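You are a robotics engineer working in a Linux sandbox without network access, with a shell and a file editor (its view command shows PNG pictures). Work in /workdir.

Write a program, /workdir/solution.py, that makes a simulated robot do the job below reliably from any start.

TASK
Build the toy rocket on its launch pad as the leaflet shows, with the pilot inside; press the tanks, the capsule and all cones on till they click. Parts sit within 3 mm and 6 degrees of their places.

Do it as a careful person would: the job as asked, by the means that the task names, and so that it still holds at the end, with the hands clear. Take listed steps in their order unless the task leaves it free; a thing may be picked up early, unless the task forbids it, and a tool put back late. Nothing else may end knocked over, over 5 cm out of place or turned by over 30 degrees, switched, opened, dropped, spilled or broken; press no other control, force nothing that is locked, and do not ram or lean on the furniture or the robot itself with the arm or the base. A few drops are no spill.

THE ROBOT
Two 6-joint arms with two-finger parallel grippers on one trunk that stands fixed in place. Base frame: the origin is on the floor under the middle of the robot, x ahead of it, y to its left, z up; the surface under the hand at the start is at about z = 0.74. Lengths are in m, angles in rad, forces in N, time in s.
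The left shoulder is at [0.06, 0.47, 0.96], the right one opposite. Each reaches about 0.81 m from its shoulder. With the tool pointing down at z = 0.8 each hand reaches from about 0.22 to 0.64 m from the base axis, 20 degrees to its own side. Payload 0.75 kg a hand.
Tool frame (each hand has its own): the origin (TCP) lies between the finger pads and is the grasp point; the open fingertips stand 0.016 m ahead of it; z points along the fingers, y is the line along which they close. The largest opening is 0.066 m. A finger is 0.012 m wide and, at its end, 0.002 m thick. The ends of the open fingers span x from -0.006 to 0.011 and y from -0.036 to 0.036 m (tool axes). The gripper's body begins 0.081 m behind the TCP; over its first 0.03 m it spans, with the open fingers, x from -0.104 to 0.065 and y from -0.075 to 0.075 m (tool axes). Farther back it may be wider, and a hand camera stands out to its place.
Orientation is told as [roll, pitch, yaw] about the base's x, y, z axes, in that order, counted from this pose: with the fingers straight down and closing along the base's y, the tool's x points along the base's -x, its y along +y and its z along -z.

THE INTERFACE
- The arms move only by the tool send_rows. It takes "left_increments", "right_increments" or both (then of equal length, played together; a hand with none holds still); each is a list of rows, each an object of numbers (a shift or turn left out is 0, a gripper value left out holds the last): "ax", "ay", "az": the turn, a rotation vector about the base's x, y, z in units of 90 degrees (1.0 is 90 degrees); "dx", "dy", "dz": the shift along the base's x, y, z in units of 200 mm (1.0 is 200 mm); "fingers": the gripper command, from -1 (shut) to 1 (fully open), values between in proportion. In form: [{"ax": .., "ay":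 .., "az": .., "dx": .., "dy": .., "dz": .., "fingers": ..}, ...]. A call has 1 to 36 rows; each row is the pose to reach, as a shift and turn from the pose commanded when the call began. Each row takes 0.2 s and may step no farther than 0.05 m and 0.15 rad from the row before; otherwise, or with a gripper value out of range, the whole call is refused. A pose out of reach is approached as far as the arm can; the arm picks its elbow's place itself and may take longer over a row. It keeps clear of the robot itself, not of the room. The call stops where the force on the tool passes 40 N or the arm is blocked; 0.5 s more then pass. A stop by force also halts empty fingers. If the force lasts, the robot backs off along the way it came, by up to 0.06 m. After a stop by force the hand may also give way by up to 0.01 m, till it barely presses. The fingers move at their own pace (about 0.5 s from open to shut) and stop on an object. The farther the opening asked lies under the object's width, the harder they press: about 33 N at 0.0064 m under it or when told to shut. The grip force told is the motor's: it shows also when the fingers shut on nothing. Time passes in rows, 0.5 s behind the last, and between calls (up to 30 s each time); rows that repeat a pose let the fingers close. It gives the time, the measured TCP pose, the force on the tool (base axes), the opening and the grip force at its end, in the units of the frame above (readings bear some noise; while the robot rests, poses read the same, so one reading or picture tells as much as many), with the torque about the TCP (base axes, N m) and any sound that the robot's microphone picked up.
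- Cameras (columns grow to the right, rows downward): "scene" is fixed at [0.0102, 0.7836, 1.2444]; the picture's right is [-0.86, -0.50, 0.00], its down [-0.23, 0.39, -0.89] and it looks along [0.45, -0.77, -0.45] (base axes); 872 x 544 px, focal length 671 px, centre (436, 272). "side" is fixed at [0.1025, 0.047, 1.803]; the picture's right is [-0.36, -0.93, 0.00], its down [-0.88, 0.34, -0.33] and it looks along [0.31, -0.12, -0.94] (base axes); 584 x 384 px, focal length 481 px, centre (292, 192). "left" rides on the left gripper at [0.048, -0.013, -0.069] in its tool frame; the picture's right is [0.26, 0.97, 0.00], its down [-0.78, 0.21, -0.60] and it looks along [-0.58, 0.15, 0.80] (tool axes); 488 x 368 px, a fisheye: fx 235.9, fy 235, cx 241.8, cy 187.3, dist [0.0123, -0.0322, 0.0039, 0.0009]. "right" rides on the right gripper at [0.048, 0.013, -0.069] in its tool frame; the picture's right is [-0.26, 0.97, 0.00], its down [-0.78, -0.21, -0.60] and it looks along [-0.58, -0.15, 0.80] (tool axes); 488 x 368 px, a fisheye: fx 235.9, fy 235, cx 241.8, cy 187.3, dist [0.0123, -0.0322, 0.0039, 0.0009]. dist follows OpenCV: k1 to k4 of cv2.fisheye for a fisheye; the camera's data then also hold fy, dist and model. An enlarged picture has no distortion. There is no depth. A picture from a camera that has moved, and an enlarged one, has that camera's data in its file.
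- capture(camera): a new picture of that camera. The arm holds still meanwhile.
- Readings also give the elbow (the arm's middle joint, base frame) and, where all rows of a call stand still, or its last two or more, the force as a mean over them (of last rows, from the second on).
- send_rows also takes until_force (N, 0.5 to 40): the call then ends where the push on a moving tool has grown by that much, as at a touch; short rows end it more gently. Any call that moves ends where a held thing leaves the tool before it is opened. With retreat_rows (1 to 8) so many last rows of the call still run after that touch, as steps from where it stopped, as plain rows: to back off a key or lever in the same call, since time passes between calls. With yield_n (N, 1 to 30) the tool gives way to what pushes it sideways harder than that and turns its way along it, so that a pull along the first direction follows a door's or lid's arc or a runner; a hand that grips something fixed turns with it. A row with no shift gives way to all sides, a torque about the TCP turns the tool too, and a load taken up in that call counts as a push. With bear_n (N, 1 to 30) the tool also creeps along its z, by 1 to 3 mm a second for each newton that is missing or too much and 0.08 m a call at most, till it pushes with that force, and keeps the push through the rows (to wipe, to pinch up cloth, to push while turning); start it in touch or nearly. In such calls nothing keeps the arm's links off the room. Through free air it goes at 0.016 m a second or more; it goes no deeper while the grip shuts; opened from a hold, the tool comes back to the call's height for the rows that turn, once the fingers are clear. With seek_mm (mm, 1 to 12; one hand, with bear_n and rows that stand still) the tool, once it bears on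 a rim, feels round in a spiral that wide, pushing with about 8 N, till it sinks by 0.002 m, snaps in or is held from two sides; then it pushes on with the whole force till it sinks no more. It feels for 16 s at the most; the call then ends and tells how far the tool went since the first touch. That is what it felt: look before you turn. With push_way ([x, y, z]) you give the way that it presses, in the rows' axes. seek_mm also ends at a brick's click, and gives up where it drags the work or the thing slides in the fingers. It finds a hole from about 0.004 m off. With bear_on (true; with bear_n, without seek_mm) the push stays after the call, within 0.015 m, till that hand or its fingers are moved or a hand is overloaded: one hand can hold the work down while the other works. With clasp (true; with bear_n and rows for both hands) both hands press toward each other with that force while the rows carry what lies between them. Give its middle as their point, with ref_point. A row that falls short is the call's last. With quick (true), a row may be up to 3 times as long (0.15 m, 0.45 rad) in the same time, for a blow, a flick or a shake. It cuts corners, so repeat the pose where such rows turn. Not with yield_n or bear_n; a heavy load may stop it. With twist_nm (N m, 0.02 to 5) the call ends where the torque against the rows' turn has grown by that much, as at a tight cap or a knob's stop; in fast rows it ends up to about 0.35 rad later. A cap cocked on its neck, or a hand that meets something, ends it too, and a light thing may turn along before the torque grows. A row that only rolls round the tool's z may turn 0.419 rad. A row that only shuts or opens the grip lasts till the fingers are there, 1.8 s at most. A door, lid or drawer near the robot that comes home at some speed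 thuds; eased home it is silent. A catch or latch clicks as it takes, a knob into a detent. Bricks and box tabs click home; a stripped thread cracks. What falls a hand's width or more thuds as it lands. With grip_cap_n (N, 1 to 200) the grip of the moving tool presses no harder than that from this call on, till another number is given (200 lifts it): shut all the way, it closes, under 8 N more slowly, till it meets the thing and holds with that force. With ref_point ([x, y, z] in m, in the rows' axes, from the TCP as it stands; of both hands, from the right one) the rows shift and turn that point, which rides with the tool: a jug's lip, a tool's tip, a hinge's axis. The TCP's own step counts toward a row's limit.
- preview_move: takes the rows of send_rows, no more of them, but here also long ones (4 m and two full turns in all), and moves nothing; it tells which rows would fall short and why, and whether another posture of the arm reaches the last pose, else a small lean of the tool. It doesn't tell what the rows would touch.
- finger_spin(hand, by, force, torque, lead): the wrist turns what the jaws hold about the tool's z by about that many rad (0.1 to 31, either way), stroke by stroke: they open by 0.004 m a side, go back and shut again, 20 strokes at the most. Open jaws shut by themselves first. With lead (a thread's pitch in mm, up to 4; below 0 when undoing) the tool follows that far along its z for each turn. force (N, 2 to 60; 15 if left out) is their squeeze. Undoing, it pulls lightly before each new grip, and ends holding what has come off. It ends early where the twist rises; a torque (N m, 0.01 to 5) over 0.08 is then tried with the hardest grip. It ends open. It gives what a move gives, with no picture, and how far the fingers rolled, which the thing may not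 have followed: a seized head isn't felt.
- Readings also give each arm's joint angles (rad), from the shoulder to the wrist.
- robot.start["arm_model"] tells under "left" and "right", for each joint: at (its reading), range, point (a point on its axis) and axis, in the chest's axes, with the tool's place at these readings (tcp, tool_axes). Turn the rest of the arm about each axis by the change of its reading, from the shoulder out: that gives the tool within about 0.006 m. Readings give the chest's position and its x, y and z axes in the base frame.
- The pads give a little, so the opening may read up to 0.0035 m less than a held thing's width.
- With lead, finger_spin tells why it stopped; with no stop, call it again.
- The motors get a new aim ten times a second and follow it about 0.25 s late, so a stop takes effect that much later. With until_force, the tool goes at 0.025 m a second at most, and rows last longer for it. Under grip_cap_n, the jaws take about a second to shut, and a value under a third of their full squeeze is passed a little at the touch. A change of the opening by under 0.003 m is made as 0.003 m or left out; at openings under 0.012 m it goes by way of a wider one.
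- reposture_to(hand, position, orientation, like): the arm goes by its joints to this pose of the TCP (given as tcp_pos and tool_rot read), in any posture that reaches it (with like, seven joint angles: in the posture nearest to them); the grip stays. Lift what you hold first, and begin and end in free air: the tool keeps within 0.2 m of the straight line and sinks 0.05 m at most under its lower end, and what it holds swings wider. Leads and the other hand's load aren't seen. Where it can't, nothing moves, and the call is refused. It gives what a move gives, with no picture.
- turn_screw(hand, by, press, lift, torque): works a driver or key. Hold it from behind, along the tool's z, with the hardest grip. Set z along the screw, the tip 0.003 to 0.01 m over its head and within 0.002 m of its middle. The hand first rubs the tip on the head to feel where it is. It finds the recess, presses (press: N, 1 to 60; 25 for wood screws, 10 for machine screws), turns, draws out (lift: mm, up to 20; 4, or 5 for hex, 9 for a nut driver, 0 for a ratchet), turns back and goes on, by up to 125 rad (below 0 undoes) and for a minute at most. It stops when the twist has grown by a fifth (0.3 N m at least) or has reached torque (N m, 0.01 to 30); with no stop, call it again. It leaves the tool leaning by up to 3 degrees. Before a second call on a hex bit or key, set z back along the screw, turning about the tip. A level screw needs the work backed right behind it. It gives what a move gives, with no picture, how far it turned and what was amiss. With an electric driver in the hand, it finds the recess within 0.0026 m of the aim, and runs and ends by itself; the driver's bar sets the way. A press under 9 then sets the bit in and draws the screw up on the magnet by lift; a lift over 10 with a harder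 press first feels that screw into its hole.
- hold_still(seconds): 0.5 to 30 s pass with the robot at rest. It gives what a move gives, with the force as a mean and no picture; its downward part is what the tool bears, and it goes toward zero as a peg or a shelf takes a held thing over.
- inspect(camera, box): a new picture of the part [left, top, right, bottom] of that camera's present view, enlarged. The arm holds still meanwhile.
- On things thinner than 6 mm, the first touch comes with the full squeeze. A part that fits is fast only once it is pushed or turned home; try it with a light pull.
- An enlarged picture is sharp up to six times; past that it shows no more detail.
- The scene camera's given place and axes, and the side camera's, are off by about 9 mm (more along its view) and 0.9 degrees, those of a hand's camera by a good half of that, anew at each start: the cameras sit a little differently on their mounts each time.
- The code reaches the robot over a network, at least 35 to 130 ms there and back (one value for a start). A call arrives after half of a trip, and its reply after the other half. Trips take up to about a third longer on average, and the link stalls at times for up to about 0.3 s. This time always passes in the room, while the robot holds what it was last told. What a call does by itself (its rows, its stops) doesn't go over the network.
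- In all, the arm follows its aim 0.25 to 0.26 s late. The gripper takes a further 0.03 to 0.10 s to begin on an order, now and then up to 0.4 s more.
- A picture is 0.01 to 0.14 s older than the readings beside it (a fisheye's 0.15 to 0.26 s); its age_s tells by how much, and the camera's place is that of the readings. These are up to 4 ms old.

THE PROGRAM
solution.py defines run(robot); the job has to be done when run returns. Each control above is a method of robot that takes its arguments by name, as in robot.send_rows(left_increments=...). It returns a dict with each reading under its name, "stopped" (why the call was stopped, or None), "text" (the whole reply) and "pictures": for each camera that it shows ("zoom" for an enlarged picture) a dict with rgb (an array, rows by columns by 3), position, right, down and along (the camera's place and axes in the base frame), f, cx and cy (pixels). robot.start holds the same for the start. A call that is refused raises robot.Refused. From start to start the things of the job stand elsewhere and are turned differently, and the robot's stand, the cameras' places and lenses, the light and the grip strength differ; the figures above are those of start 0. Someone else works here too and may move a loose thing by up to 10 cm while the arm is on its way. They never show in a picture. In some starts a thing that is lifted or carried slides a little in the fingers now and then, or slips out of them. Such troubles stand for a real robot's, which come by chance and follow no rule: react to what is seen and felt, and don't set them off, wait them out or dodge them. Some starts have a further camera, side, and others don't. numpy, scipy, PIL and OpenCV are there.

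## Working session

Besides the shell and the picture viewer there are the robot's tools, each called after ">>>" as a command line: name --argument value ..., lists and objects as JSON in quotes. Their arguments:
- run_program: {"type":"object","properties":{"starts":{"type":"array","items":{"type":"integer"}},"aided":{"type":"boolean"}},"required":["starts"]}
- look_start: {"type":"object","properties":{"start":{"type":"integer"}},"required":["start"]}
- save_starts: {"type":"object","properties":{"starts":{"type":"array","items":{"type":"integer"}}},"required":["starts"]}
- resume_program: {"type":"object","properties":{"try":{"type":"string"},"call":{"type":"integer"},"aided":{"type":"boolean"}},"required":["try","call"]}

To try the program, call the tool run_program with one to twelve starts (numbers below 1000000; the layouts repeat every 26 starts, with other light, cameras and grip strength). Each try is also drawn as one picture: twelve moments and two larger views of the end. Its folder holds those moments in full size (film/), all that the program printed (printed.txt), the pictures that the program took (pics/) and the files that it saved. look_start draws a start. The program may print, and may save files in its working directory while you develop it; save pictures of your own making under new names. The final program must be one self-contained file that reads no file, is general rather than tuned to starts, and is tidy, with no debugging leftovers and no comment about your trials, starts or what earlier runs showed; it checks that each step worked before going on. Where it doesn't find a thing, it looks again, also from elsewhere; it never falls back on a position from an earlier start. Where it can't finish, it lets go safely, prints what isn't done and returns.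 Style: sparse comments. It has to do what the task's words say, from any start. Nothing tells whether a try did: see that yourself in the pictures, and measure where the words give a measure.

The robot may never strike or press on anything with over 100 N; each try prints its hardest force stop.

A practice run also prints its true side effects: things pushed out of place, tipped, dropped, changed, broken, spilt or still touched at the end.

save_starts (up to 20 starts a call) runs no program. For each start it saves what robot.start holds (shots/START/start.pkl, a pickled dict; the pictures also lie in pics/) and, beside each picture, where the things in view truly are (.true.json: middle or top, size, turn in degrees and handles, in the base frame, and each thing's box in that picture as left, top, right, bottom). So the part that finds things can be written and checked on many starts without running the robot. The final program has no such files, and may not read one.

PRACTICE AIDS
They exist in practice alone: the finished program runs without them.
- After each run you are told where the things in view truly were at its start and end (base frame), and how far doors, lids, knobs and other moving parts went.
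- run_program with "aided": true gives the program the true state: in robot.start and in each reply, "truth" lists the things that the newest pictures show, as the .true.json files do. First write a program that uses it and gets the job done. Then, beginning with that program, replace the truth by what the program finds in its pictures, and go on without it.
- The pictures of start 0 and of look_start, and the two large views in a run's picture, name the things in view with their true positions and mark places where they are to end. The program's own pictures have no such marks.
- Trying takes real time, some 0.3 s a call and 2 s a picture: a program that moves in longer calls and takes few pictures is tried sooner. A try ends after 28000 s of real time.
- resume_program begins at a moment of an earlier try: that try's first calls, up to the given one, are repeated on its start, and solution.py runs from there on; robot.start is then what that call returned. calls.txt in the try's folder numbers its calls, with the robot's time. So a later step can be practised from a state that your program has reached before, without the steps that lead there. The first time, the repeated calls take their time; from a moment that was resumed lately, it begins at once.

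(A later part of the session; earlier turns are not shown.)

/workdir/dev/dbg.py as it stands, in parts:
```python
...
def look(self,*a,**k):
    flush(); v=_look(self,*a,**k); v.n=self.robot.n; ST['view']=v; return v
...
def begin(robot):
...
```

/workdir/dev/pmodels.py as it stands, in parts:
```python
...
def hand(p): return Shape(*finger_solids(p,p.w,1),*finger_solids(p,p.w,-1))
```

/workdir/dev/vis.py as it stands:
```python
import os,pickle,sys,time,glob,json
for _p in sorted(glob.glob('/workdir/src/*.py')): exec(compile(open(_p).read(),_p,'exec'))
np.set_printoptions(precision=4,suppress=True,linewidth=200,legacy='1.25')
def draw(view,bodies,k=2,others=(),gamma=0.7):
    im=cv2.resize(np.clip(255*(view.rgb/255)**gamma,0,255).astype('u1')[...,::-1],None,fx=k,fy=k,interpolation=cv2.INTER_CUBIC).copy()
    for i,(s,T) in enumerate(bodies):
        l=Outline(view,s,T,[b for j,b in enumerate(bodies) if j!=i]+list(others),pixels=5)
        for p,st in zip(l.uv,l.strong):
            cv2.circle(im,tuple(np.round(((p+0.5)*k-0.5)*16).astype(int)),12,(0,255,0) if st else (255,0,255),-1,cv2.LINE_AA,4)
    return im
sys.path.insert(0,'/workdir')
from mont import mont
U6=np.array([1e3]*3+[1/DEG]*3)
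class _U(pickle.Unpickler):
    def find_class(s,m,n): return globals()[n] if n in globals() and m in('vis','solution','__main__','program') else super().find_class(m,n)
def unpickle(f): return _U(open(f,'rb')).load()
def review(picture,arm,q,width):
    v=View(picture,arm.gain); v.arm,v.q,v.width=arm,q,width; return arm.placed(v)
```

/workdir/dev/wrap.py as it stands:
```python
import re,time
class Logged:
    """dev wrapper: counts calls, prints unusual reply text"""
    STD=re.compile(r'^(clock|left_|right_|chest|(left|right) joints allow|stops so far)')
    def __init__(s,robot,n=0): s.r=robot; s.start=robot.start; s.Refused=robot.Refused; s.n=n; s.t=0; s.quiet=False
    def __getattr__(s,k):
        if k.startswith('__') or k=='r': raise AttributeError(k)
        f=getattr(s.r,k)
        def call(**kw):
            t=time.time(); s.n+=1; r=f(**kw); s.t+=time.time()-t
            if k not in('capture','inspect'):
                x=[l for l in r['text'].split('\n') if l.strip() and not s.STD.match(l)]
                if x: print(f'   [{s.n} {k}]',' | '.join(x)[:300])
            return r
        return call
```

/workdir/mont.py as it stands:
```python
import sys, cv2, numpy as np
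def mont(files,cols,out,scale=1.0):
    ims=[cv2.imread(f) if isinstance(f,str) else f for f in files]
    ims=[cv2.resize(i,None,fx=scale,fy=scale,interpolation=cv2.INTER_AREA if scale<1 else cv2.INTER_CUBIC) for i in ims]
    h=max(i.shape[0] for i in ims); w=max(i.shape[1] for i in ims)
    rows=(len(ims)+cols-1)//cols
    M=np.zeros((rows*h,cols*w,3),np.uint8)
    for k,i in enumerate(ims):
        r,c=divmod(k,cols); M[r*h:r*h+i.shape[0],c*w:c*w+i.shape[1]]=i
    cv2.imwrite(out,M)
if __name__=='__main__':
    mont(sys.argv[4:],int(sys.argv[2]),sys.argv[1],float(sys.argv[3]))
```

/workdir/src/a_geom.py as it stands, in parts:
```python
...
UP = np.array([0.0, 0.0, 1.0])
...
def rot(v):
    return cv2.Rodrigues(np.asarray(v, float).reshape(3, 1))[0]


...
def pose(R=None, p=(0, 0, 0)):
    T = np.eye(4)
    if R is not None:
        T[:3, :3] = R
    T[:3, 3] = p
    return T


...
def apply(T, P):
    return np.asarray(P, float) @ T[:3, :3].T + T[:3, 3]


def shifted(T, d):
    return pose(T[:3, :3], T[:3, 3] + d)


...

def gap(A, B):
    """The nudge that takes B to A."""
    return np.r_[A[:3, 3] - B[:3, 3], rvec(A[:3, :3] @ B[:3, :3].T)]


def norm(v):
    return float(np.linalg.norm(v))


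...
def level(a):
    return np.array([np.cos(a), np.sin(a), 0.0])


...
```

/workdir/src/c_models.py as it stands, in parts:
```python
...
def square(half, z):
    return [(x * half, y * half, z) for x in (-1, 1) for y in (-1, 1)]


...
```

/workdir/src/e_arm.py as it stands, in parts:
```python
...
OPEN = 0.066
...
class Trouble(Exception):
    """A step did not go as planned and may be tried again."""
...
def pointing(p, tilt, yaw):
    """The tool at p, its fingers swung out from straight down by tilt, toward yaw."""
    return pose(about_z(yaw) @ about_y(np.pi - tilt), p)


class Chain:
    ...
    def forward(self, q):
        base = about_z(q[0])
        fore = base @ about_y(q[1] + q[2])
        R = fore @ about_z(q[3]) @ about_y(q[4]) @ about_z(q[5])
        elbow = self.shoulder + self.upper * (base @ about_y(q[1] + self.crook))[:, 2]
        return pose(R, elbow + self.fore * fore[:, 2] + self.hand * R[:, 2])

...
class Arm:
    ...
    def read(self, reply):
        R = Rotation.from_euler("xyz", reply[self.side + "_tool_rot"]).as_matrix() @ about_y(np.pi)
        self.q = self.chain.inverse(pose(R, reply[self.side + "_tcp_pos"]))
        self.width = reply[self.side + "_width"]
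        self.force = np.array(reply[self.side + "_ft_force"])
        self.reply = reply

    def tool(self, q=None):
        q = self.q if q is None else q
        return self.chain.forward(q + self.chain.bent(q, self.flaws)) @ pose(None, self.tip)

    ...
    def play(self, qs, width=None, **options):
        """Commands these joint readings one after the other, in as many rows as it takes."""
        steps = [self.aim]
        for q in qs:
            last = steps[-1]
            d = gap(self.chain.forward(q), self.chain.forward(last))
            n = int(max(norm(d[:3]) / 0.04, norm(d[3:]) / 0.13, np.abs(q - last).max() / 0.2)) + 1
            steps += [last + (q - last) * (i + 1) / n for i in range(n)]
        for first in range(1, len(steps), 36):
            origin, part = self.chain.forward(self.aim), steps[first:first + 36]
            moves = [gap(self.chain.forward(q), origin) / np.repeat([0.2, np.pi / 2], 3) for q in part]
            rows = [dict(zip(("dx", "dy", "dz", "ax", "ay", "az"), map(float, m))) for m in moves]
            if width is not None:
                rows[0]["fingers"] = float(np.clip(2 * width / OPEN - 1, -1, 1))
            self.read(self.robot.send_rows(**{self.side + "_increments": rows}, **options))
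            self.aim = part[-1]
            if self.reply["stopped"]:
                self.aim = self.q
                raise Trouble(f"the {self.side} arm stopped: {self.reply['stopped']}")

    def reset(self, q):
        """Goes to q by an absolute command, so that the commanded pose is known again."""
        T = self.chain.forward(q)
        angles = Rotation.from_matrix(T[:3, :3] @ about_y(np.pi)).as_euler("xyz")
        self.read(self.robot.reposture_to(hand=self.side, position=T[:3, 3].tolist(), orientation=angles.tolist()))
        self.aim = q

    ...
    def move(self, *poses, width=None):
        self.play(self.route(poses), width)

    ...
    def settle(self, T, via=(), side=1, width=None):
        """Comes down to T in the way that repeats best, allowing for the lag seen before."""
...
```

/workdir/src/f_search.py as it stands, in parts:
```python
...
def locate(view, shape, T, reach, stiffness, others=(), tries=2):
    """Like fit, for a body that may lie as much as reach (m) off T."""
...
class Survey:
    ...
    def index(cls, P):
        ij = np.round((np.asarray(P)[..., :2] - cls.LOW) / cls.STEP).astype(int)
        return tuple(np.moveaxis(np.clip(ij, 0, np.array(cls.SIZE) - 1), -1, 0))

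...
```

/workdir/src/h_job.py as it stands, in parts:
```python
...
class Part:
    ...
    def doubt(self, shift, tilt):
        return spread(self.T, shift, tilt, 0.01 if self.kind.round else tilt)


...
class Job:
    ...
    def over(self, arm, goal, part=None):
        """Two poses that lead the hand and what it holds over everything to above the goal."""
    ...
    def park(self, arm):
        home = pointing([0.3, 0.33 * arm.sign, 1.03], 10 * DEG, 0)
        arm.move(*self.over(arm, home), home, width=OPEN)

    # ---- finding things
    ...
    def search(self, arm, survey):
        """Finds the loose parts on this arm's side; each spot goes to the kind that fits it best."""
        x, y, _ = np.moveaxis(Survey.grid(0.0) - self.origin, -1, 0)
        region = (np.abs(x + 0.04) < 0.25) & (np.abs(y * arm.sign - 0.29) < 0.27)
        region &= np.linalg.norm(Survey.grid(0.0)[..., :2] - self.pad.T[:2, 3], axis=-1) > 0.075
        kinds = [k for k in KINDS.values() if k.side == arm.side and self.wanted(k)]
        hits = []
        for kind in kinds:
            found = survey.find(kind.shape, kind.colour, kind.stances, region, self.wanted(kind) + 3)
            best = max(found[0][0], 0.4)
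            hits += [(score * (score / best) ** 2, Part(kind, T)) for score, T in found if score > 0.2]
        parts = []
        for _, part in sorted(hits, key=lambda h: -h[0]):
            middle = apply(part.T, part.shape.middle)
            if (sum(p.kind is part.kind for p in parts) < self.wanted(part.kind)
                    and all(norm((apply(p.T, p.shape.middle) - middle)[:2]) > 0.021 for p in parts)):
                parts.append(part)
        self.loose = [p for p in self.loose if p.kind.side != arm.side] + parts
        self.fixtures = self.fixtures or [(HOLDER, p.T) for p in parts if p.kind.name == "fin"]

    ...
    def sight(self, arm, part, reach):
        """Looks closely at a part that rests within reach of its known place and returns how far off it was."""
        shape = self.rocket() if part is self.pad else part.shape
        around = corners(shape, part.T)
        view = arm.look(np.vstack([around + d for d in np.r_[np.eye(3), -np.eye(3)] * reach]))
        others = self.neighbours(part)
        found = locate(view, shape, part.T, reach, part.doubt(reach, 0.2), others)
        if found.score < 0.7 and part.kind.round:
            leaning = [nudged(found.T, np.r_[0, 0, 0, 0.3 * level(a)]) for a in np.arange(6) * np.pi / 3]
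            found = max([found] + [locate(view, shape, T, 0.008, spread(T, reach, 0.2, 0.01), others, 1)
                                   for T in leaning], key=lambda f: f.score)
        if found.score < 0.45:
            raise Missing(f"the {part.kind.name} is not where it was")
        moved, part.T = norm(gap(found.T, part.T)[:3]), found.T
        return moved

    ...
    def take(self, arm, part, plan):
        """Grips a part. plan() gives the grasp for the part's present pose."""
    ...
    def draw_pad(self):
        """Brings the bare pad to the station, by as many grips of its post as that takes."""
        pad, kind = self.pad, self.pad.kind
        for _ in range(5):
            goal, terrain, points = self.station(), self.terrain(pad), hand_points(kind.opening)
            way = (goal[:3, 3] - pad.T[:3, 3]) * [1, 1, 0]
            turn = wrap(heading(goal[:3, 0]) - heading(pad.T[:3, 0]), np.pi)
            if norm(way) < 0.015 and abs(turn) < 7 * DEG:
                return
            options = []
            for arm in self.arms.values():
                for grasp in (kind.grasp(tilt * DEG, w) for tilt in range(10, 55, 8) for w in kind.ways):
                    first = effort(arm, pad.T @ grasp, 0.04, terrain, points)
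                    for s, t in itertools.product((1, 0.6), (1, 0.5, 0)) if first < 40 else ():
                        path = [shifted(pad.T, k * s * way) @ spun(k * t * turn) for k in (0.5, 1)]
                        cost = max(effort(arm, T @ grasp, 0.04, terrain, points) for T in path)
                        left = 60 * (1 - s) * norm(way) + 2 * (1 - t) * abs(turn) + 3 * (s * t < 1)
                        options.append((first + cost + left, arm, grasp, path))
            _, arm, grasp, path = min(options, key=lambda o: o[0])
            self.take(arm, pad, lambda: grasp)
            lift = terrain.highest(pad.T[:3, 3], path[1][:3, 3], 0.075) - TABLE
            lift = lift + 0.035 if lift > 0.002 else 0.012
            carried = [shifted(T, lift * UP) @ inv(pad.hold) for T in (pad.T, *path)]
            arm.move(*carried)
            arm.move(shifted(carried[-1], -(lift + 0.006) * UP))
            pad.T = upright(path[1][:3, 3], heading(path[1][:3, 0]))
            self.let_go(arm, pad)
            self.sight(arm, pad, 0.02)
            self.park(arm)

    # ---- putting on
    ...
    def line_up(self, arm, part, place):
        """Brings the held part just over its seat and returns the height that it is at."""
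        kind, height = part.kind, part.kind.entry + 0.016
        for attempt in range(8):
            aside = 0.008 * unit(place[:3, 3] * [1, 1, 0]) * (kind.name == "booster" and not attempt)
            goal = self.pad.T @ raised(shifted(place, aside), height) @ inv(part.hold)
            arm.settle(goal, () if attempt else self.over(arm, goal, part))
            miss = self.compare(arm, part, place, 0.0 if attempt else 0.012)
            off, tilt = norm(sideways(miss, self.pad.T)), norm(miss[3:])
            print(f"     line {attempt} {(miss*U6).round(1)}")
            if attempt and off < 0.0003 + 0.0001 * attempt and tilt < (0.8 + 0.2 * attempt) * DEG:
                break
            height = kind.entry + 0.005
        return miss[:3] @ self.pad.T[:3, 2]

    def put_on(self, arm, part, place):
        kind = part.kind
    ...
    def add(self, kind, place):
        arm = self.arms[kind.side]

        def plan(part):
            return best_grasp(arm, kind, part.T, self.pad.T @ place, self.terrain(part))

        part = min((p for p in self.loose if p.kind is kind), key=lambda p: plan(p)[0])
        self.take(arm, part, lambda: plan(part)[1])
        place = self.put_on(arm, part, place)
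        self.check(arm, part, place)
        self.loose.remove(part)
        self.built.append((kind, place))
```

View /workdir/v/a.png

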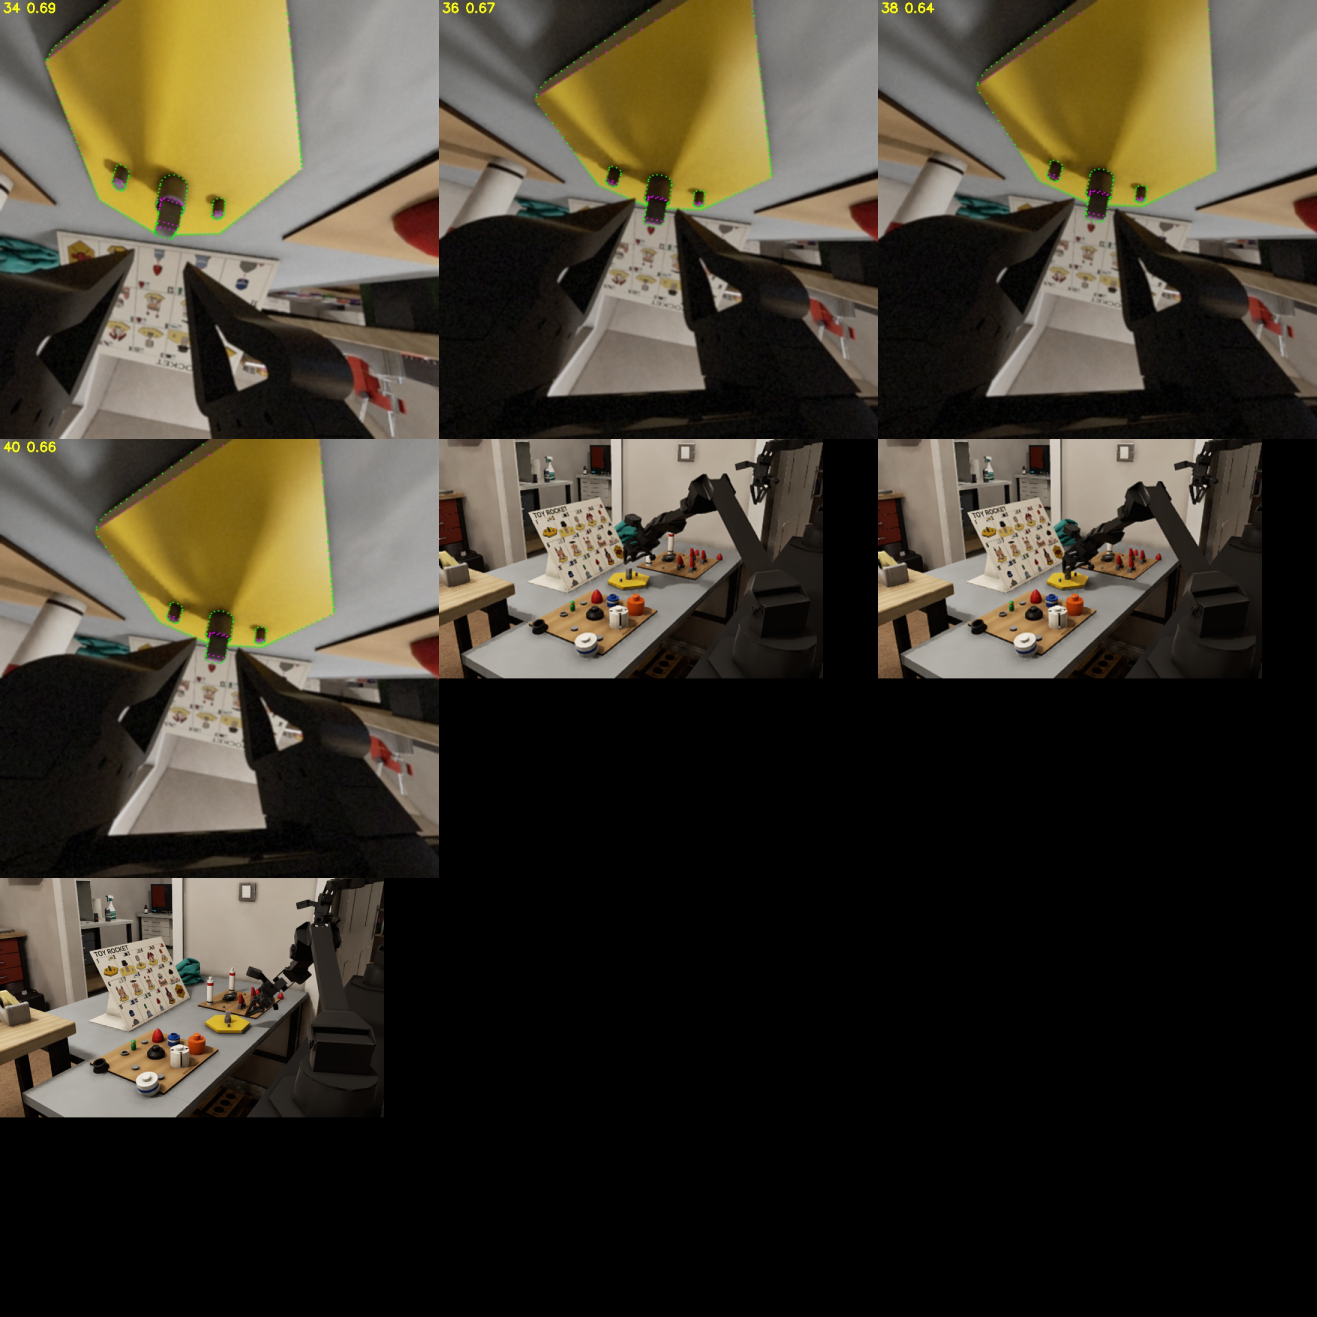

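>>> resume_program --try "013_start3" --call 124

```text
start 3: the program ran to its end; ended at 216 s after 2 calls; force stops 0; side effects: none; picture: runs/014_start3/film.png
truly, at the start (base frame, m): launch pad middle [0.394, -0.096, 0.768], turned -73.0 degrees; engine bell middle [0.27, 0.284, 0.755], turned 154.0 degrees; tail section middle [0.322, 0.217, 0.773], turned -90.0 degrees; rocket fin middle [0.334, -0.291, 0.777], turned -107.0 degrees; rocket fin middle [0.298, -0.406, 0.777], turned -107.0 degrees; rocket fin middle [0.383, -0.307, 0.777], turned -107.0 degrees; rocket fin middle [0.347, -0.421, 0.777], turned -107.0 degrees; side booster middle [0.517, -0.308, 0.805], turned -107.0 degrees; side booster middle [0.457, -0.499, 0.805], turned -107.0 degrees; booster yoke middle [0.447, -0.391, 0.763], turned -107.0 degrees; toy pilot middle [0.464, 0.122, 0.762], turned 157.0 degrees; fuel tank middle [0.322, 0.129, 0.774], turned -90.0 degrees; booster cone middle [0.454, -0.289, 0.761], turned -107.0 degrees; booster cone middle [0.368, -0.49, 0.761], turned 138.0 degrees; oxygen tank middle [0.511, 0.342, 0.767], turned -12.0 degrees; adapter cone middle [0.436, 0.274, 0.761], turned -16.0 degrees
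truly, at the end (base frame, m): launch pad middle [0.398, -0.036, 0.768], turned -37.0 degrees; engine bell middle [0.398, -0.037, 0.766], turned -37.0 degrees; tail section middle [0.398, -0.037, 0.803], turned -37.0 degrees; rocket fin middle [0.334, -0.291, 0.777], turned -107.0 degrees; rocket fin middle [0.298, -0.406, 0.777], turned -107.0 degrees; rocket fin middle [0.383, -0.307, 0.777], turned -107.0 degrees; rocket fin middle [0.347, -0.421, 0.777], turned -107.0 degrees; side booster middle [0.517, -0.308, 0.805], turned -107.0 degrees; side booster middle [0.457, -0.499, 0.805], turned -107.0 degrees; booster yoke middle [0.447, -0.391, 0.763], turned -107.0 degrees; toy pilot middle [0.462, 0.122, 0.762], turned 156.0 degrees; fuel tank middle [0.32, 0.13, 0.774], turned -90.0 degrees; booster cone middle [0.454, -0.289, 0.761], turned -107.0 degrees; booster cone middle [0.368, -0.49, 0.761], turned 138.0 degrees; oxygen tank middle [0.51, 0.342, 0.767], turned -12.0 degrees; adapter cone middle [0.435, 0.275, 0.761], turned -16.0 degrees
Traceback (most recent call last):
  File "solution.py", line 15, in run
    job.add(kind,s); save(job,kind.name)
    ~~~~~~~^^^^^^^^
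  File "/workdir/src/h_job.py", line 347, in add
    self.take(arm, part, lambda: plan(part)[1])
    ~~~~~~~~~^^^^^^^^^^^^^^^^^^^^^^^^^^^^^^^^^^
  File "/workdir/src/h_job.py", line 196, in take
    self.sight(arm, part, 0.008 if attempt else 0.02)
    ~~~~~~~~~~^^^^^^^^^^^^^^^^^^^^^^^^^^^^^^^^^^^^^^^
  File "/workdir/src/h_job.py", line 182, in sight
    raise Missing(f"the {part.kind.name} is not where it was")
vis.Missing: the fin is not where it was
```

```bash
cd /workdir; ls runs/014_start3/ov; cp runs/014_start3/ov/*.jpg v/a.jpg
```

```text
0126.jpg
0126.pkl
```

View /workdir/v/a.jpg

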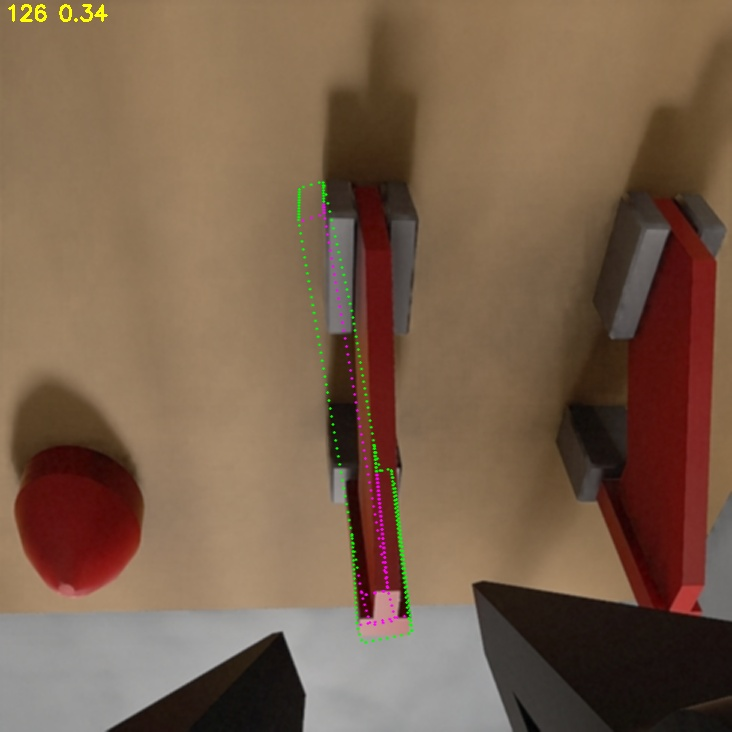

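```bash
cd /workdir; python - <<'EOF'
p='src/h_job.py'; s=open(p).read()
old=s[s.index("        found = locate(view, shape, part.T, reach, part.doubt(reach, 0.2), others)"):s.index("        if found.score < 0.45:")]
s=s.replace(old,'''        found = locate(view, shape, part.T, reach, part.doubt(reach, 0.15), others)
        if found.score < 0.7 and reach > 0.005:
            turns = ([0.3 * level(a) for a in np.arange(6) * np.pi / 3] if part.kind.round
                     else [a * UP for a in (-0.35, -0.17, 0.17, 0.35)])
            guesses = [turned(part.T, turn, shape.middle) for turn in turns]
            found = max([found] + [locate(view, shape, T, reach, part.doubt(reach, 0.15), others, 1) for T in guesses],
                        key=lambda f: f.score)
''')
s=s.replace('''        self.loose = [p for p in self.loose if p.kind.side != arm.side] + parts
''','''        for part in parts:
            views = [(view, view.C, [view.hand]) for view in survey.views]
            part.T = Fit(part.shape, part.T, views, part.T, part.doubt(0.005, 0.12), (5, 4, 3)).T
        self.loose = [p for p in self.loose if p.kind.side != arm.side] + parts
''')
open(p,'w').write(s)
p='src/a_geom.py'; s=open(p).read()
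s=s.replace('''def gap(A, B):''','''def turned(T, turn, point):
    """T turned by an outer rotation vector about a point of its own."""
    return pose(rot(turn) @ T[:3, :3], apply(T, point)) @ pose(None, -np.asarray(point))


def gap(A, B):''')
open(p,'w').write(s)
EOF
```

```text
(no output)
```

>>> resume_program --try "013_start3" --call 124

```text
start 3: the program ran to its end; ended at 277 s after 51 calls; force stops 0; side effects: none; picture: runs/015_start3/film.png
truly, at the start (base frame, m): launch pad middle [0.394, -0.096, 0.768], turned -73.0 degrees; engine bell middle [0.27, 0.284, 0.755], turned 154.0 degrees; tail section middle [0.322, 0.217, 0.773], turned -90.0 degrees; rocket fin middle [0.334, -0.291, 0.777], turned -107.0 degrees; rocket fin middle [0.298, -0.406, 0.777], turned -107.0 degrees; rocket fin middle [0.383, -0.307, 0.777], turned -107.0 degrees; rocket fin middle [0.347, -0.421, 0.777], turned -107.0 degrees; side booster middle [0.517, -0.308, 0.805], turned -107.0 degrees; side booster middle [0.457, -0.499, 0.805], turned -107.0 degrees; booster yoke middle [0.447, -0.391, 0.763], turned -107.0 degrees; toy pilot middle [0.464, 0.122, 0.762], turned 157.0 degrees; fuel tank middle [0.322, 0.129, 0.774], turned -90.0 degrees; booster cone middle [0.454, -0.289, 0.761], turned -107.0 degrees; booster cone middle [0.368, -0.49, 0.761], turned 138.0 degrees; oxygen tank middle [0.511, 0.342, 0.767], turned -12.0 degrees; adapter cone middle [0.436, 0.274, 0.761], turned -16.0 degrees
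truly, at the end (base frame, m): launch pad middle [0.398, -0.036, 0.768], turned -37.0 degrees; engine bell middle [0.398, -0.037, 0.766], turned -37.0 degrees; tail section middle [0.398, -0.037, 0.803], turned -37.0 degrees; rocket fin middle [0.333, -0.291, 0.777], turned -107.0 degrees; rocket fin middle [0.297, -0.406, 0.777], turned -107.0 degrees; rocket fin middle [0.348, -0.144, 0.743], turned -70.0 degrees; rocket fin middle [0.347, -0.421, 0.777], turned -107.0 degrees; side booster middle [0.516, -0.308, 0.805], turned -107.0 degrees; side booster middle [0.457, -0.499, 0.805], turned -107.0 degrees; booster yoke middle [0.446, -0.391, 0.763], turned -107.0 degrees; toy pilot middle [0.462, 0.122, 0.762], turned 156.0 degrees; fuel tank middle [0.32, 0.13, 0.774], turned -90.0 degrees; booster cone middle [0.453, -0.288, 0.761], turned -107.0 degrees; booster cone middle [0.367, -0.49, 0.761], turned 138.0 degrees; oxygen tank middle [0.51, 0.342, 0.767], turned -12.0 degrees; adapter cone middle [0.435, 0.275, 0.761], turned -16.0 degrees
   [134 send_rows] right hand out of reach, approached as far as the arm can: row 24 (row 24: the arm would meet the other arm; short by 0.014 m and 0.07 rad)
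     line 0 [ -5.3 -73.  104.   -8.3  11.6  12.8]
     line 1 [ -9.3 -56.4  97.7  -3.1   9.5  22. ]
     line 2 [-11.9 -59.7  97.   -6.4  14.4  17.1]
     line 3 [-10.5 -63.7  96.9 -10.7  11.4  12.1]
     line 4 [-10.4 -59.8  95.6  -9.8   8.6  16.3]
     line 5 [ -8.8 -60.7  95.  -10.2   5.9  16.2]
     line 6 [-10.1 -58.2  93.5  -9.9   6.5  16.2]
     line 7 [-10.4 -56.1  93.8 -11.1   6.7  15.9]
   [150 send_rows] right hand out of reach, approached as far as the arm can: row 1 (row 1: the arm would meet the other arm; short by 0.019 m and 0.0 rad)
     enter [-13.3 -57.5  93.9 -12.   10.7  15.4] [0.6 1.8 3.9]
     line 0 [-11.4 -57.9 158.6 -11.    7.2  17.6]
     line 1 [-12.4 -54.  148.9 -10.9   6.6  15.6]
     line 2 [-15.3 -51.2 148.5 -12.8   6.3  13.9]
     line 3 [-12.  -52.4 148.9  -8.    4.5  19.1]
     line 4 [ -9.7 -57.1 150.3 -12.    6.1  13.5]
     line 5 [-15.3 -49.  147.   -9.4   6.5  18.1]
     line 6 [-16.5 -46.9 147.9 -12.1   6.3  14.7]
     line 7 [-19.4 -41.5 147.6 -11.6   5.2  15.5]
     enter [-14.4 -46.8  36.2 -10.1   5.4  14. ] [1.3 0.9 3.4]
     down [-10.2 -39.5  13.9  -9.1   5.   14.1] [-2.2 -5.7 14.8]
   [173 send_rows] heard: thud, thud
Traceback (most recent call last):
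  File "solution.py", line 15, in run
    job.add(kind,s); save(job,kind.name)
    ~~~~~~~^^^^^^^^
  File "/workdir/src/h_job.py", line 354, in add
    self.check(arm, part, place)
    ~~~~~~~~~~^^^^^^^^^^^^^^^^^^
  File "/workdir/src/h_job.py", line 339, in check
    miss = self.compare(arm, part, place, 0.006)
  File "/workdir/src/h_job.py", line 288, in compare
    raise Missing(f"the {part.kind.name} and the rocket do not show as they should")
vis.Missing: the fin and the rocket do not show as they should
```

```bash
cd /workdir; python - <<'EOF'
p='src/h_job.py'; s=open(p).read()
s=s.replace('''        arm.move(*self.over(arm, home), home, width=OPEN)
''','''        if norm(gap(home, arm.tool())[:3]) > 0.05:
            arm.move(*self.over(arm, home), home, width=OPEN)

    def use(self, side):
        """The arm of this side, with the other one out of its way."""
        self.park(self.arms["left" if side == "right" else "right"])
        return self.arms[side]
''')
s=s.replace("        arm = self.arms[kind.side]\n","        arm = self.use(kind.side)\n")
s=s.replace('''            self.take(arm, pad, lambda: grasp)''','''            self.take(self.use(arm.side), pad, lambda: grasp)''')
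s=s.replace('''            self.sight(arm, pad, 0.02)
            self.park(arm)
''','''            self.sight(arm, pad, 0.02)
''')
s=s.replace('''            height = kind.entry + 0.005
        return''','''            height = kind.entry + 0.005
        if off > 0.002 or tilt > 4 * DEG:
            raise Trouble(f"the {kind.name} does not line up")
        return''')
open(p,'w').write(s)
p='src/e_arm.py'; s=open(p).read()
s=s.replace('''            if self.reply["stopped"]:
                self.aim = self.q
                raise Trouble(f"the {self.side} arm stopped: {self.reply['stopped']}")
''','''            if self.reply["stopped"]:
                self.aim = self.q
                raise Trouble(f"the {self.side} arm {self.reply['stopped']}")
            if norm(gap(self.chain.forward(self.aim), self.chain.forward(self.q))[:3]) > 0.06:
                raise Trouble(f"the {self.side} arm does not get there")
''')
open(p,'w').write(s)
EOF
```

```text
(no output)
```

>>> resume_program --try "013_start3" --call 124

```text
start 3: the program ran to its end; ended at 260 s after 30 calls; force stops 1, the hardest at 42 N; side effects: rocket fin2 is still touched; picture: runs/016_start3/film.png
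truly, at the start (base frame, m): launch pad middle [0.394, -0.096, 0.768], turned -73.0 degrees; engine bell middle [0.27, 0.284, 0.755], turned 154.0 degrees; tail section middle [0.322, 0.217, 0.773], turned -90.0 degrees; rocket fin middle [0.334, -0.291, 0.777], turned -107.0 degrees; rocket fin middle [0.298, -0.406, 0.777], turned -107.0 degrees; rocket fin middle [0.383, -0.307, 0.777], turned -107.0 degrees; rocket fin middle [0.347, -0.421, 0.777], turned -107.0 degrees; side booster middle [0.517, -0.308, 0.805], turned -107.0 degrees; side booster middle [0.457, -0.499, 0.805], turned -107.0 degrees; booster yoke middle [0.447, -0.391, 0.763], turned -107.0 degrees; toy pilot middle [0.464, 0.122, 0.762], turned 157.0 degrees; fuel tank middle [0.322, 0.129, 0.774], turned -90.0 degrees; booster cone middle [0.454, -0.289, 0.761], turned -107.0 degrees; booster cone middle [0.368, -0.49, 0.761], turned 138.0 degrees; oxygen tank middle [0.511, 0.342, 0.767], turned -12.0 degrees; adapter cone middle [0.436, 0.274, 0.761], turned -16.0 degrees
truly, at the end (base frame, m): launch pad middle [0.399, -0.036, 0.768], turned -37.0 degrees; engine bell middle [0.399, -0.036, 0.766], turned -37.0 degrees; tail section middle [0.398, -0.035, 0.804], turned -39.0 degrees; rocket fin middle [0.332, -0.292, 0.777], turned -107.0 degrees; rocket fin middle [0.297, -0.406, 0.777], turned -107.0 degrees; rocket fin middle [0.359, -0.038, 0.817], turned -174.0 degrees; rocket fin middle [0.346, -0.422, 0.777], turned -107.0 degrees; side booster middle [0.515, -0.308, 0.805], turned -107.0 degrees; side booster middle [0.457, -0.499, 0.805], turned -107.0 degrees; booster yoke middle [0.446, -0.391, 0.763], turned -107.0 degrees; toy pilot middle [0.462, 0.122, 0.762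], turned 156.0 degrees; fuel tank middle [0.32, 0.13, 0.774], turned -90.0 degrees; booster cone middle [0.452, -0.288, 0.761], turned -107.0 degrees; booster cone middle [0.367, -0.49, 0.761], turned 138.0 degrees; oxygen tank middle [0.51, 0.342, 0.767], turned -12.0 degrees; adapter cone middle [0.435, 0.275, 0.761], turned -16.0 degrees
     line 0 [-0.4 -3.2 54.8 -1.2  6.4  0.3]
     line 1 [-0.5 -1.4 46.8 -0.3  2.1 -0.8]
     line 2 [-2.3 -0.8 48.2 -0.   3.8 -0. ]
     line 3 [-1.3 -1.4 46.6 -0.   1.5 -0.4]
     line 4 [ 0.2  0.5 49.4 -0.2  0.3 -0. ]
     line 5 [-2.7 -0.7 49.5 -0.3  4.3 -0.5]
     line 6 [-0.9 -0.4 47.7  0.1 -1.   0. ]
     enter [ 0.2 -0.5 37.7  0.1 -0.7 -0. ] [0.  1.4 2.9]
   [154 send_rows] stopped in row 9 (right hand): the force on the tool passed its limit at 42 N (the readings are from after the stop); the commanded pose is now the measured one
Traceback (most recent call last):
  File "solution.py", line 15, in run
    job.add(kind,s); save(job,kind.name)
    ~~~~~~~^^^^^^^^
  File "/workdir/src/h_job.py", line 360, in add
    place = self.put_on(arm, part, place)
  File "/workdir/src/h_job.py", line 328, in put_on
    arm.creep((height + 0.001) * down, 2 + int(height / 0.006))
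    ~~~~~~~~~^^^^^^^^^^^^^^^^^^^^^^^^^^^^^^^^^^^^^^^^^^^^^^^^^^
  File "/workdir/src/e_arm.py", line 196, in creep
    self.play([self.joints(shifted(T, shift * min(k / rows, 1))) for k in range(1, rows + 2)])
    ~~~~~~~~~^^^^^^^^^^^^^^^^^^^^^^^^^^^^^^^^^^^^^^^^^^^^^^^^^^^^^^^^^^^^^^^^^^^^^^^^^^^^^^^^^
  File "/workdir/src/e_arm.py", line 137, in play
    raise Trouble(f"the {self.side} arm {self.reply['stopped']}")
vis.Trouble: the right arm stopped in row 9 (right hand): the force on the tool passed its limit at 42 N (the readings are from after the stop); the commanded pose is now the measured one
```

```bash
cd /workdir; ls runs/016_start3/ov | grep jpg | tr '\n' ' '; python mont.py v/a.png 3 0.75 $(ls runs/016_start3/ov/*.jpg | sed -n '3,5p;9,11p')
```

```text
0127.jpg 0129.jpg 0131.jpg 0133.jpg 0135.jpg 0139.jpg 0141.jpg 0143.jpg 0145.jpg 0147.jpg 0149.jpg 0151.jpg 0153.jpg 
```

View /workdir/v/a.png

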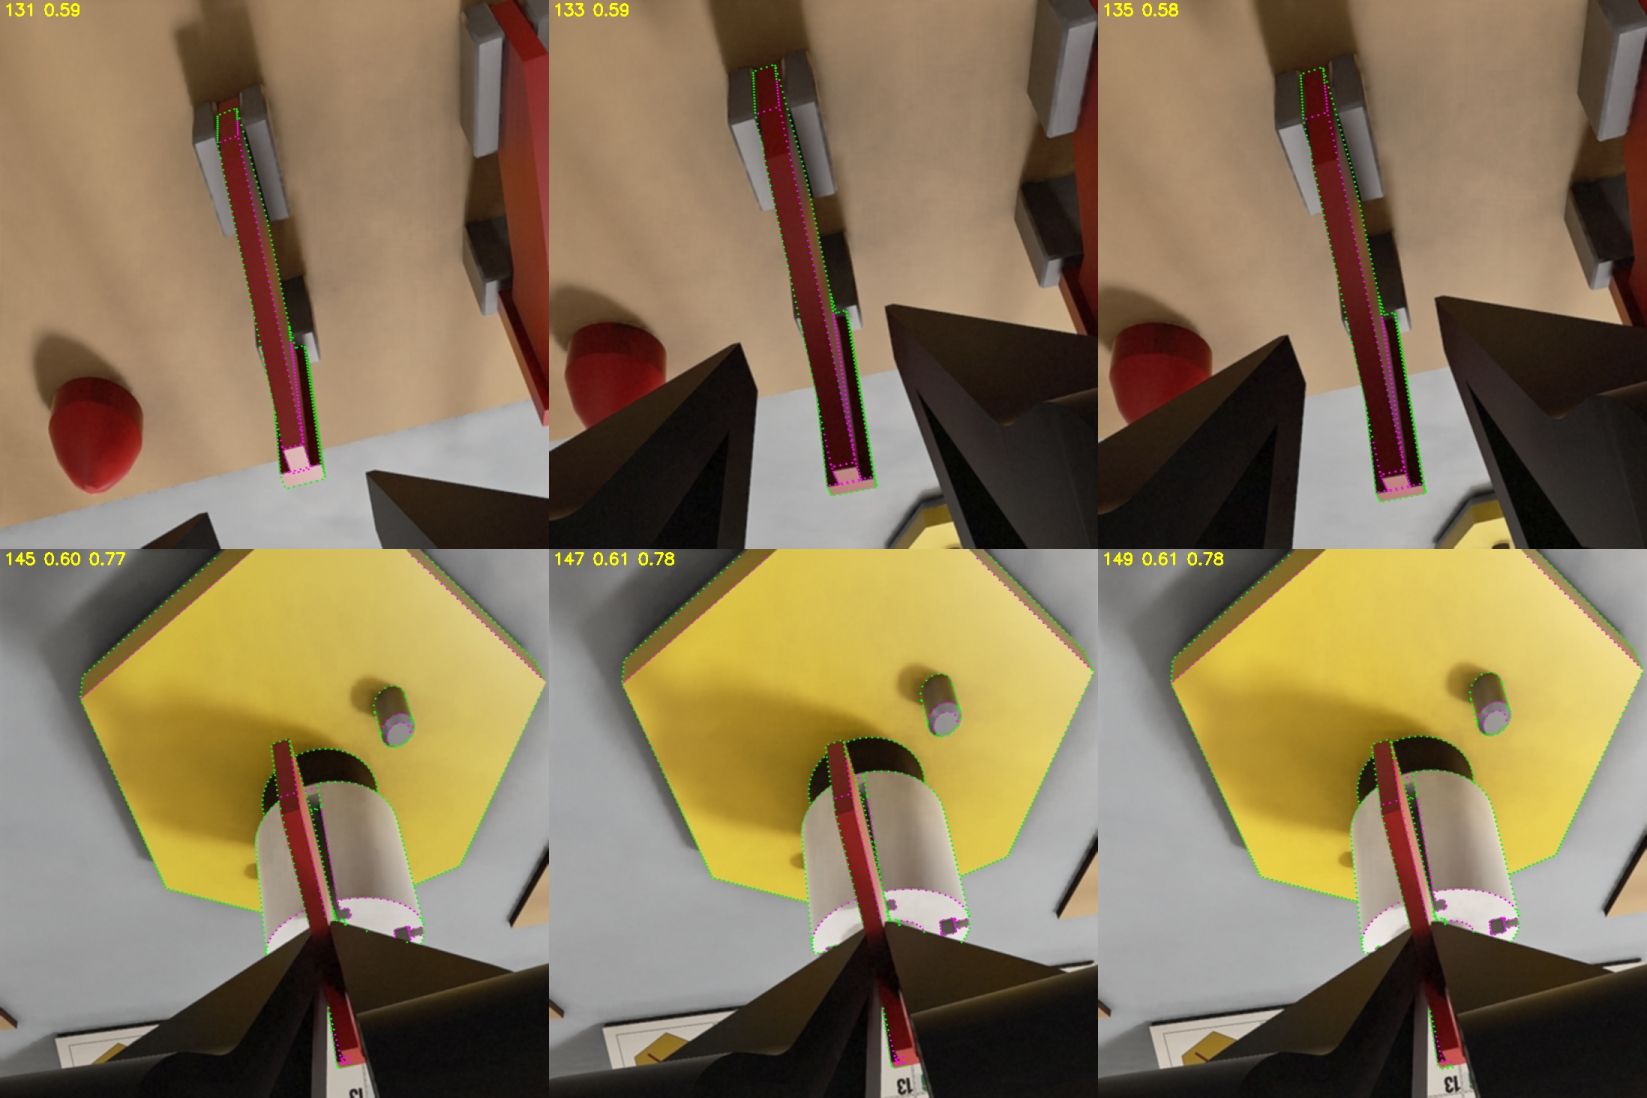

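```bash
cd /workdir; cp solution.py dev/main.py; tail -2 runs/015_start3/calls.txt; cat > solution.py <<'EOF'
import sys; sys.path.insert(0,'/workdir/dev')
from dbg import *
def run(robot):
    job,fresh=begin(robot)
    a=job.arms['right']; a.read(robot.start); a.aim=a.q
    a.move(shifted(a.tool(),0.1*UP)); a.reset(a.aim); L=[]
    c=np.array([0.348,-0.144,0.743])
    for d,t,y in (((0.03,0.0,0.05),0,20),((0.045,0.02,0.04),0,60),((0.0,-0.0,0.05),15,-30),((0.0,0,0.05),10,100)):
        T=pointing(c+d,t*DEG,y*DEG); a.move(shifted(T,0.06*UP),width=OPEN); a.settle(T)
        v=a.look(c+np.array(square(32,0))*MM); L.append((v.picture,v.pose,v.hand[1])); a.move(shifted(T,0.06*UP))
    pickle.dump(L,open('fin.pkl','wb'))
EOF
```

```text
174 276.9 s send_rows
175 277.0 s inspect
```

>>> resume_program --try "015_start3" --call 175

```text
start 3: the program crashed; ended at 283 s after 4 calls; force stops 1, the hardest at 40 N; side effects: rocket tail is still touched; picture: runs/017_start3/film.png
truly, at the start (base frame, m): launch pad middle [0.394, -0.096, 0.768], turned -73.0 degrees; engine bell middle [0.27, 0.284, 0.755], turned 154.0 degrees; tail section middle [0.322, 0.217, 0.773], turned -90.0 degrees; rocket fin middle [0.334, -0.291, 0.777], turned -107.0 degrees; rocket fin middle [0.298, -0.406, 0.777], turned -107.0 degrees; rocket fin middle [0.383, -0.307, 0.777], turned -107.0 degrees; rocket fin middle [0.347, -0.421, 0.777], turned -107.0 degrees; side booster middle [0.517, -0.308, 0.805], turned -107.0 degrees; side booster middle [0.457, -0.499, 0.805], turned -107.0 degrees; booster yoke middle [0.447, -0.391, 0.763], turned -107.0 degrees; toy pilot middle [0.464, 0.122, 0.762], turned 157.0 degrees; fuel tank middle [0.322, 0.129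, 0.774], turned -90.0 degrees; booster cone middle [0.454, -0.289, 0.761], turned -107.0 degrees; booster cone middle [0.368, -0.49, 0.761], turned 138.0 degrees; oxygen tank middle [0.511, 0.342, 0.767], turned -12.0 degrees; adapter cone middle [0.436, 0.274, 0.761], turned -16.0 degrees
truly, at the end (base frame, m): launch pad middle [0.398, -0.036, 0.768], turned -37.0 degrees; engine bell middle [0.398, -0.037, 0.766], turned -37.0 degrees; tail section middle [0.398, -0.036, 0.803], turned -38.0 degrees; rocket fin middle [0.333, -0.291, 0.777], turned -107.0 degrees; rocket fin middle [0.297, -0.406, 0.777], turned -107.0 degrees; rocket fin middle [0.364, -0.059, 0.759], turned -1.0 degrees; rocket fin middle [0.347, -0.421, 0.777], turned -107.0 degrees; side booster middle [0.516, -0.308, 0.805], turned -107.0 degrees; side booster middle [0.457, -0.499, 0.805], turned -107.0 degrees; booster yoke middle [0.446, -0.391, 0.763], turned -107.0 degrees; toy pilot middle [0.462, 0.122, 0.762], turned 156.0 degrees; fuel tank middle [0.32, 0.13, 0.774], turned -90.0 degrees; booster cone middle [0.453, -0.288, 0.761], turned -107.0 degrees; booster cone middle [0.367, -0.49, 0.761], turned 138.0 degrees; oxygen tank middle [0.51, 0.342, 0.767], turned -12.0 degrees; adapter cone middle [0.435, 0.275, 0.761], turned -16.0 degrees
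   [128 send_rows] stopped in row 3 (right hand): the force on the tool passed its limit at 40 N (the readings are from after the stop) (hand on the other arm); the commanded pose is now the measured one
Traceback (most recent call last):
  File "solution.py", line 9, in run
    T=pointing(c+d,t*DEG,y*DEG); a.move(shifted(T,0.06*UP),width=OPEN); a.settle(T)
                                                                        ~~~~~~~~^^^
  File "/workdir/src/e_arm.py", line 188, in settle
    self.play(lead + [aim + s * up for s in (0.65, 0.35, 0.12, 0, 0)], width)
    ~~~~~~~~~^^^^^^^^^^^^^^^^^^^^^^^^^^^^^^^^^^^^^^^^^^^^^^^^^^^^^^^^^^^^^^^^
  File "/workdir/src/e_arm.py", line 137, in play
    raise Trouble(f"the {self.side} arm {self.reply['stopped']}")
vis.Trouble: the right arm stopped in row 3 (right hand): the force on the tool passed its limit at 40 N (the readings are from after the stop) (hand on the other arm); the commanded pose is now the measured one
```

```bash
cd /workdir; cat > solution.py <<'EOF'
import sys; sys.path.insert(0,'/workdir/dev')
from dbg import *
def run(robot):
    job,fresh=begin(robot)
    a=job.arms['left']; a.read(robot.start); a.aim=a.q; a.reset(a.aim); L=[]
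    c=job.pad.T[:3,3]+[-0.035,-0.005,0.09]
    for d,t,y in (((0.0,0.13,0.05),45,-90),((0.03,0.11,0.04),45,-100),((-0.05,0.11,0.05),40,-65)):
        T=pointing(c+d,t*DEG,y*DEG); a.move(shifted(T,0.08*UP),width=OPEN); a.settle(T)
        v=a.look(c+np.array(square(28,-32)+square(28,35))*MM); L.append((v.picture,v.pose,v.hand[1]))
    pickle.dump(L,open('fin.pkl','wb'))
EOF
```

```text
(no output)
```

>>> resume_program --try "016_start3" --call 151

```text
start 3: the program ran to its end; ended at 274 s after 10 calls; force stops 0; side effects: rocket fin2 is still touched; picture: runs/018_start3/film.png
truly, at the start (base frame, m): launch pad middle [0.394, -0.096, 0.768], turned -73.0 degrees; engine bell middle [0.27, 0.284, 0.755], turned 154.0 degrees; tail section middle [0.322, 0.217, 0.773], turned -90.0 degrees; rocket fin middle [0.334, -0.291, 0.777], turned -107.0 degrees; rocket fin middle [0.298, -0.406, 0.777], turned -107.0 degrees; rocket fin middle [0.383, -0.307, 0.777], turned -107.0 degrees; rocket fin middle [0.347, -0.421, 0.777], turned -107.0 degrees; side booster middle [0.517, -0.308, 0.805], turned -107.0 degrees; side booster middle [0.457, -0.499, 0.805], turned -107.0 degrees; booster yoke middle [0.447, -0.391, 0.763], turned -107.0 degrees; toy pilot middle [0.464, 0.122, 0.762], turned 157.0 degrees; fuel tank middle [0.322, 0.129, 0.774], turned -90.0 degrees; booster cone middle [0.454, -0.289, 0.761], turned -107.0 degrees; booster cone middle [0.368, -0.49, 0.761], turned 138.0 degrees; oxygen tank middle [0.511, 0.342, 0.767], turned -12.0 degrees; adapter cone middle [0.436, 0.274, 0.761], turned -16.0 degrees
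truly, at the end (base frame, m): launch pad middle [0.398, -0.036, 0.768], turned -37.0 degrees; engine bell middle [0.398, -0.037, 0.766], turned -37.0 degrees; tail section middle [0.398, -0.037, 0.803], turned -37.0 degrees; rocket fin middle [0.332, -0.292, 0.777], turned -107.0 degrees; rocket fin middle [0.297, -0.406, 0.777], turned -107.0 degrees; rocket fin middle [0.358, -0.044, 0.828], turned -172.0 degrees; rocket fin middle [0.346, -0.422, 0.777], turned -107.0 degrees; side booster middle [0.515, -0.308, 0.805], turned -107.0 degrees; side booster middle [0.457, -0.499, 0.805], turned -107.0 degrees; booster yoke middle [0.446, -0.391, 0.763], turned -107.0 degrees; toy pilot middle [0.462, 0.122, 0.762], turned 156.0 degrees; fuel tank middle [0.32, 0.13, 0.774], turned -90.0 degrees; booster cone middle [0.452, -0.288, 0.761], turned -107.0 degrees; booster cone middle [0.367, -0.49, 0.761], turned 138.0 degrees; oxygen tank middle [0.51, 0.342, 0.767], turned -12.0 degrees; adapter cone middle [0.435, 0.275, 0.761], turned -16.0 degrees
```

```bash
cd /workdir; python mont.py v/a.png 3 1.15 runs/018_start3/pics/*zoom.png
```

```text
(no output)
```

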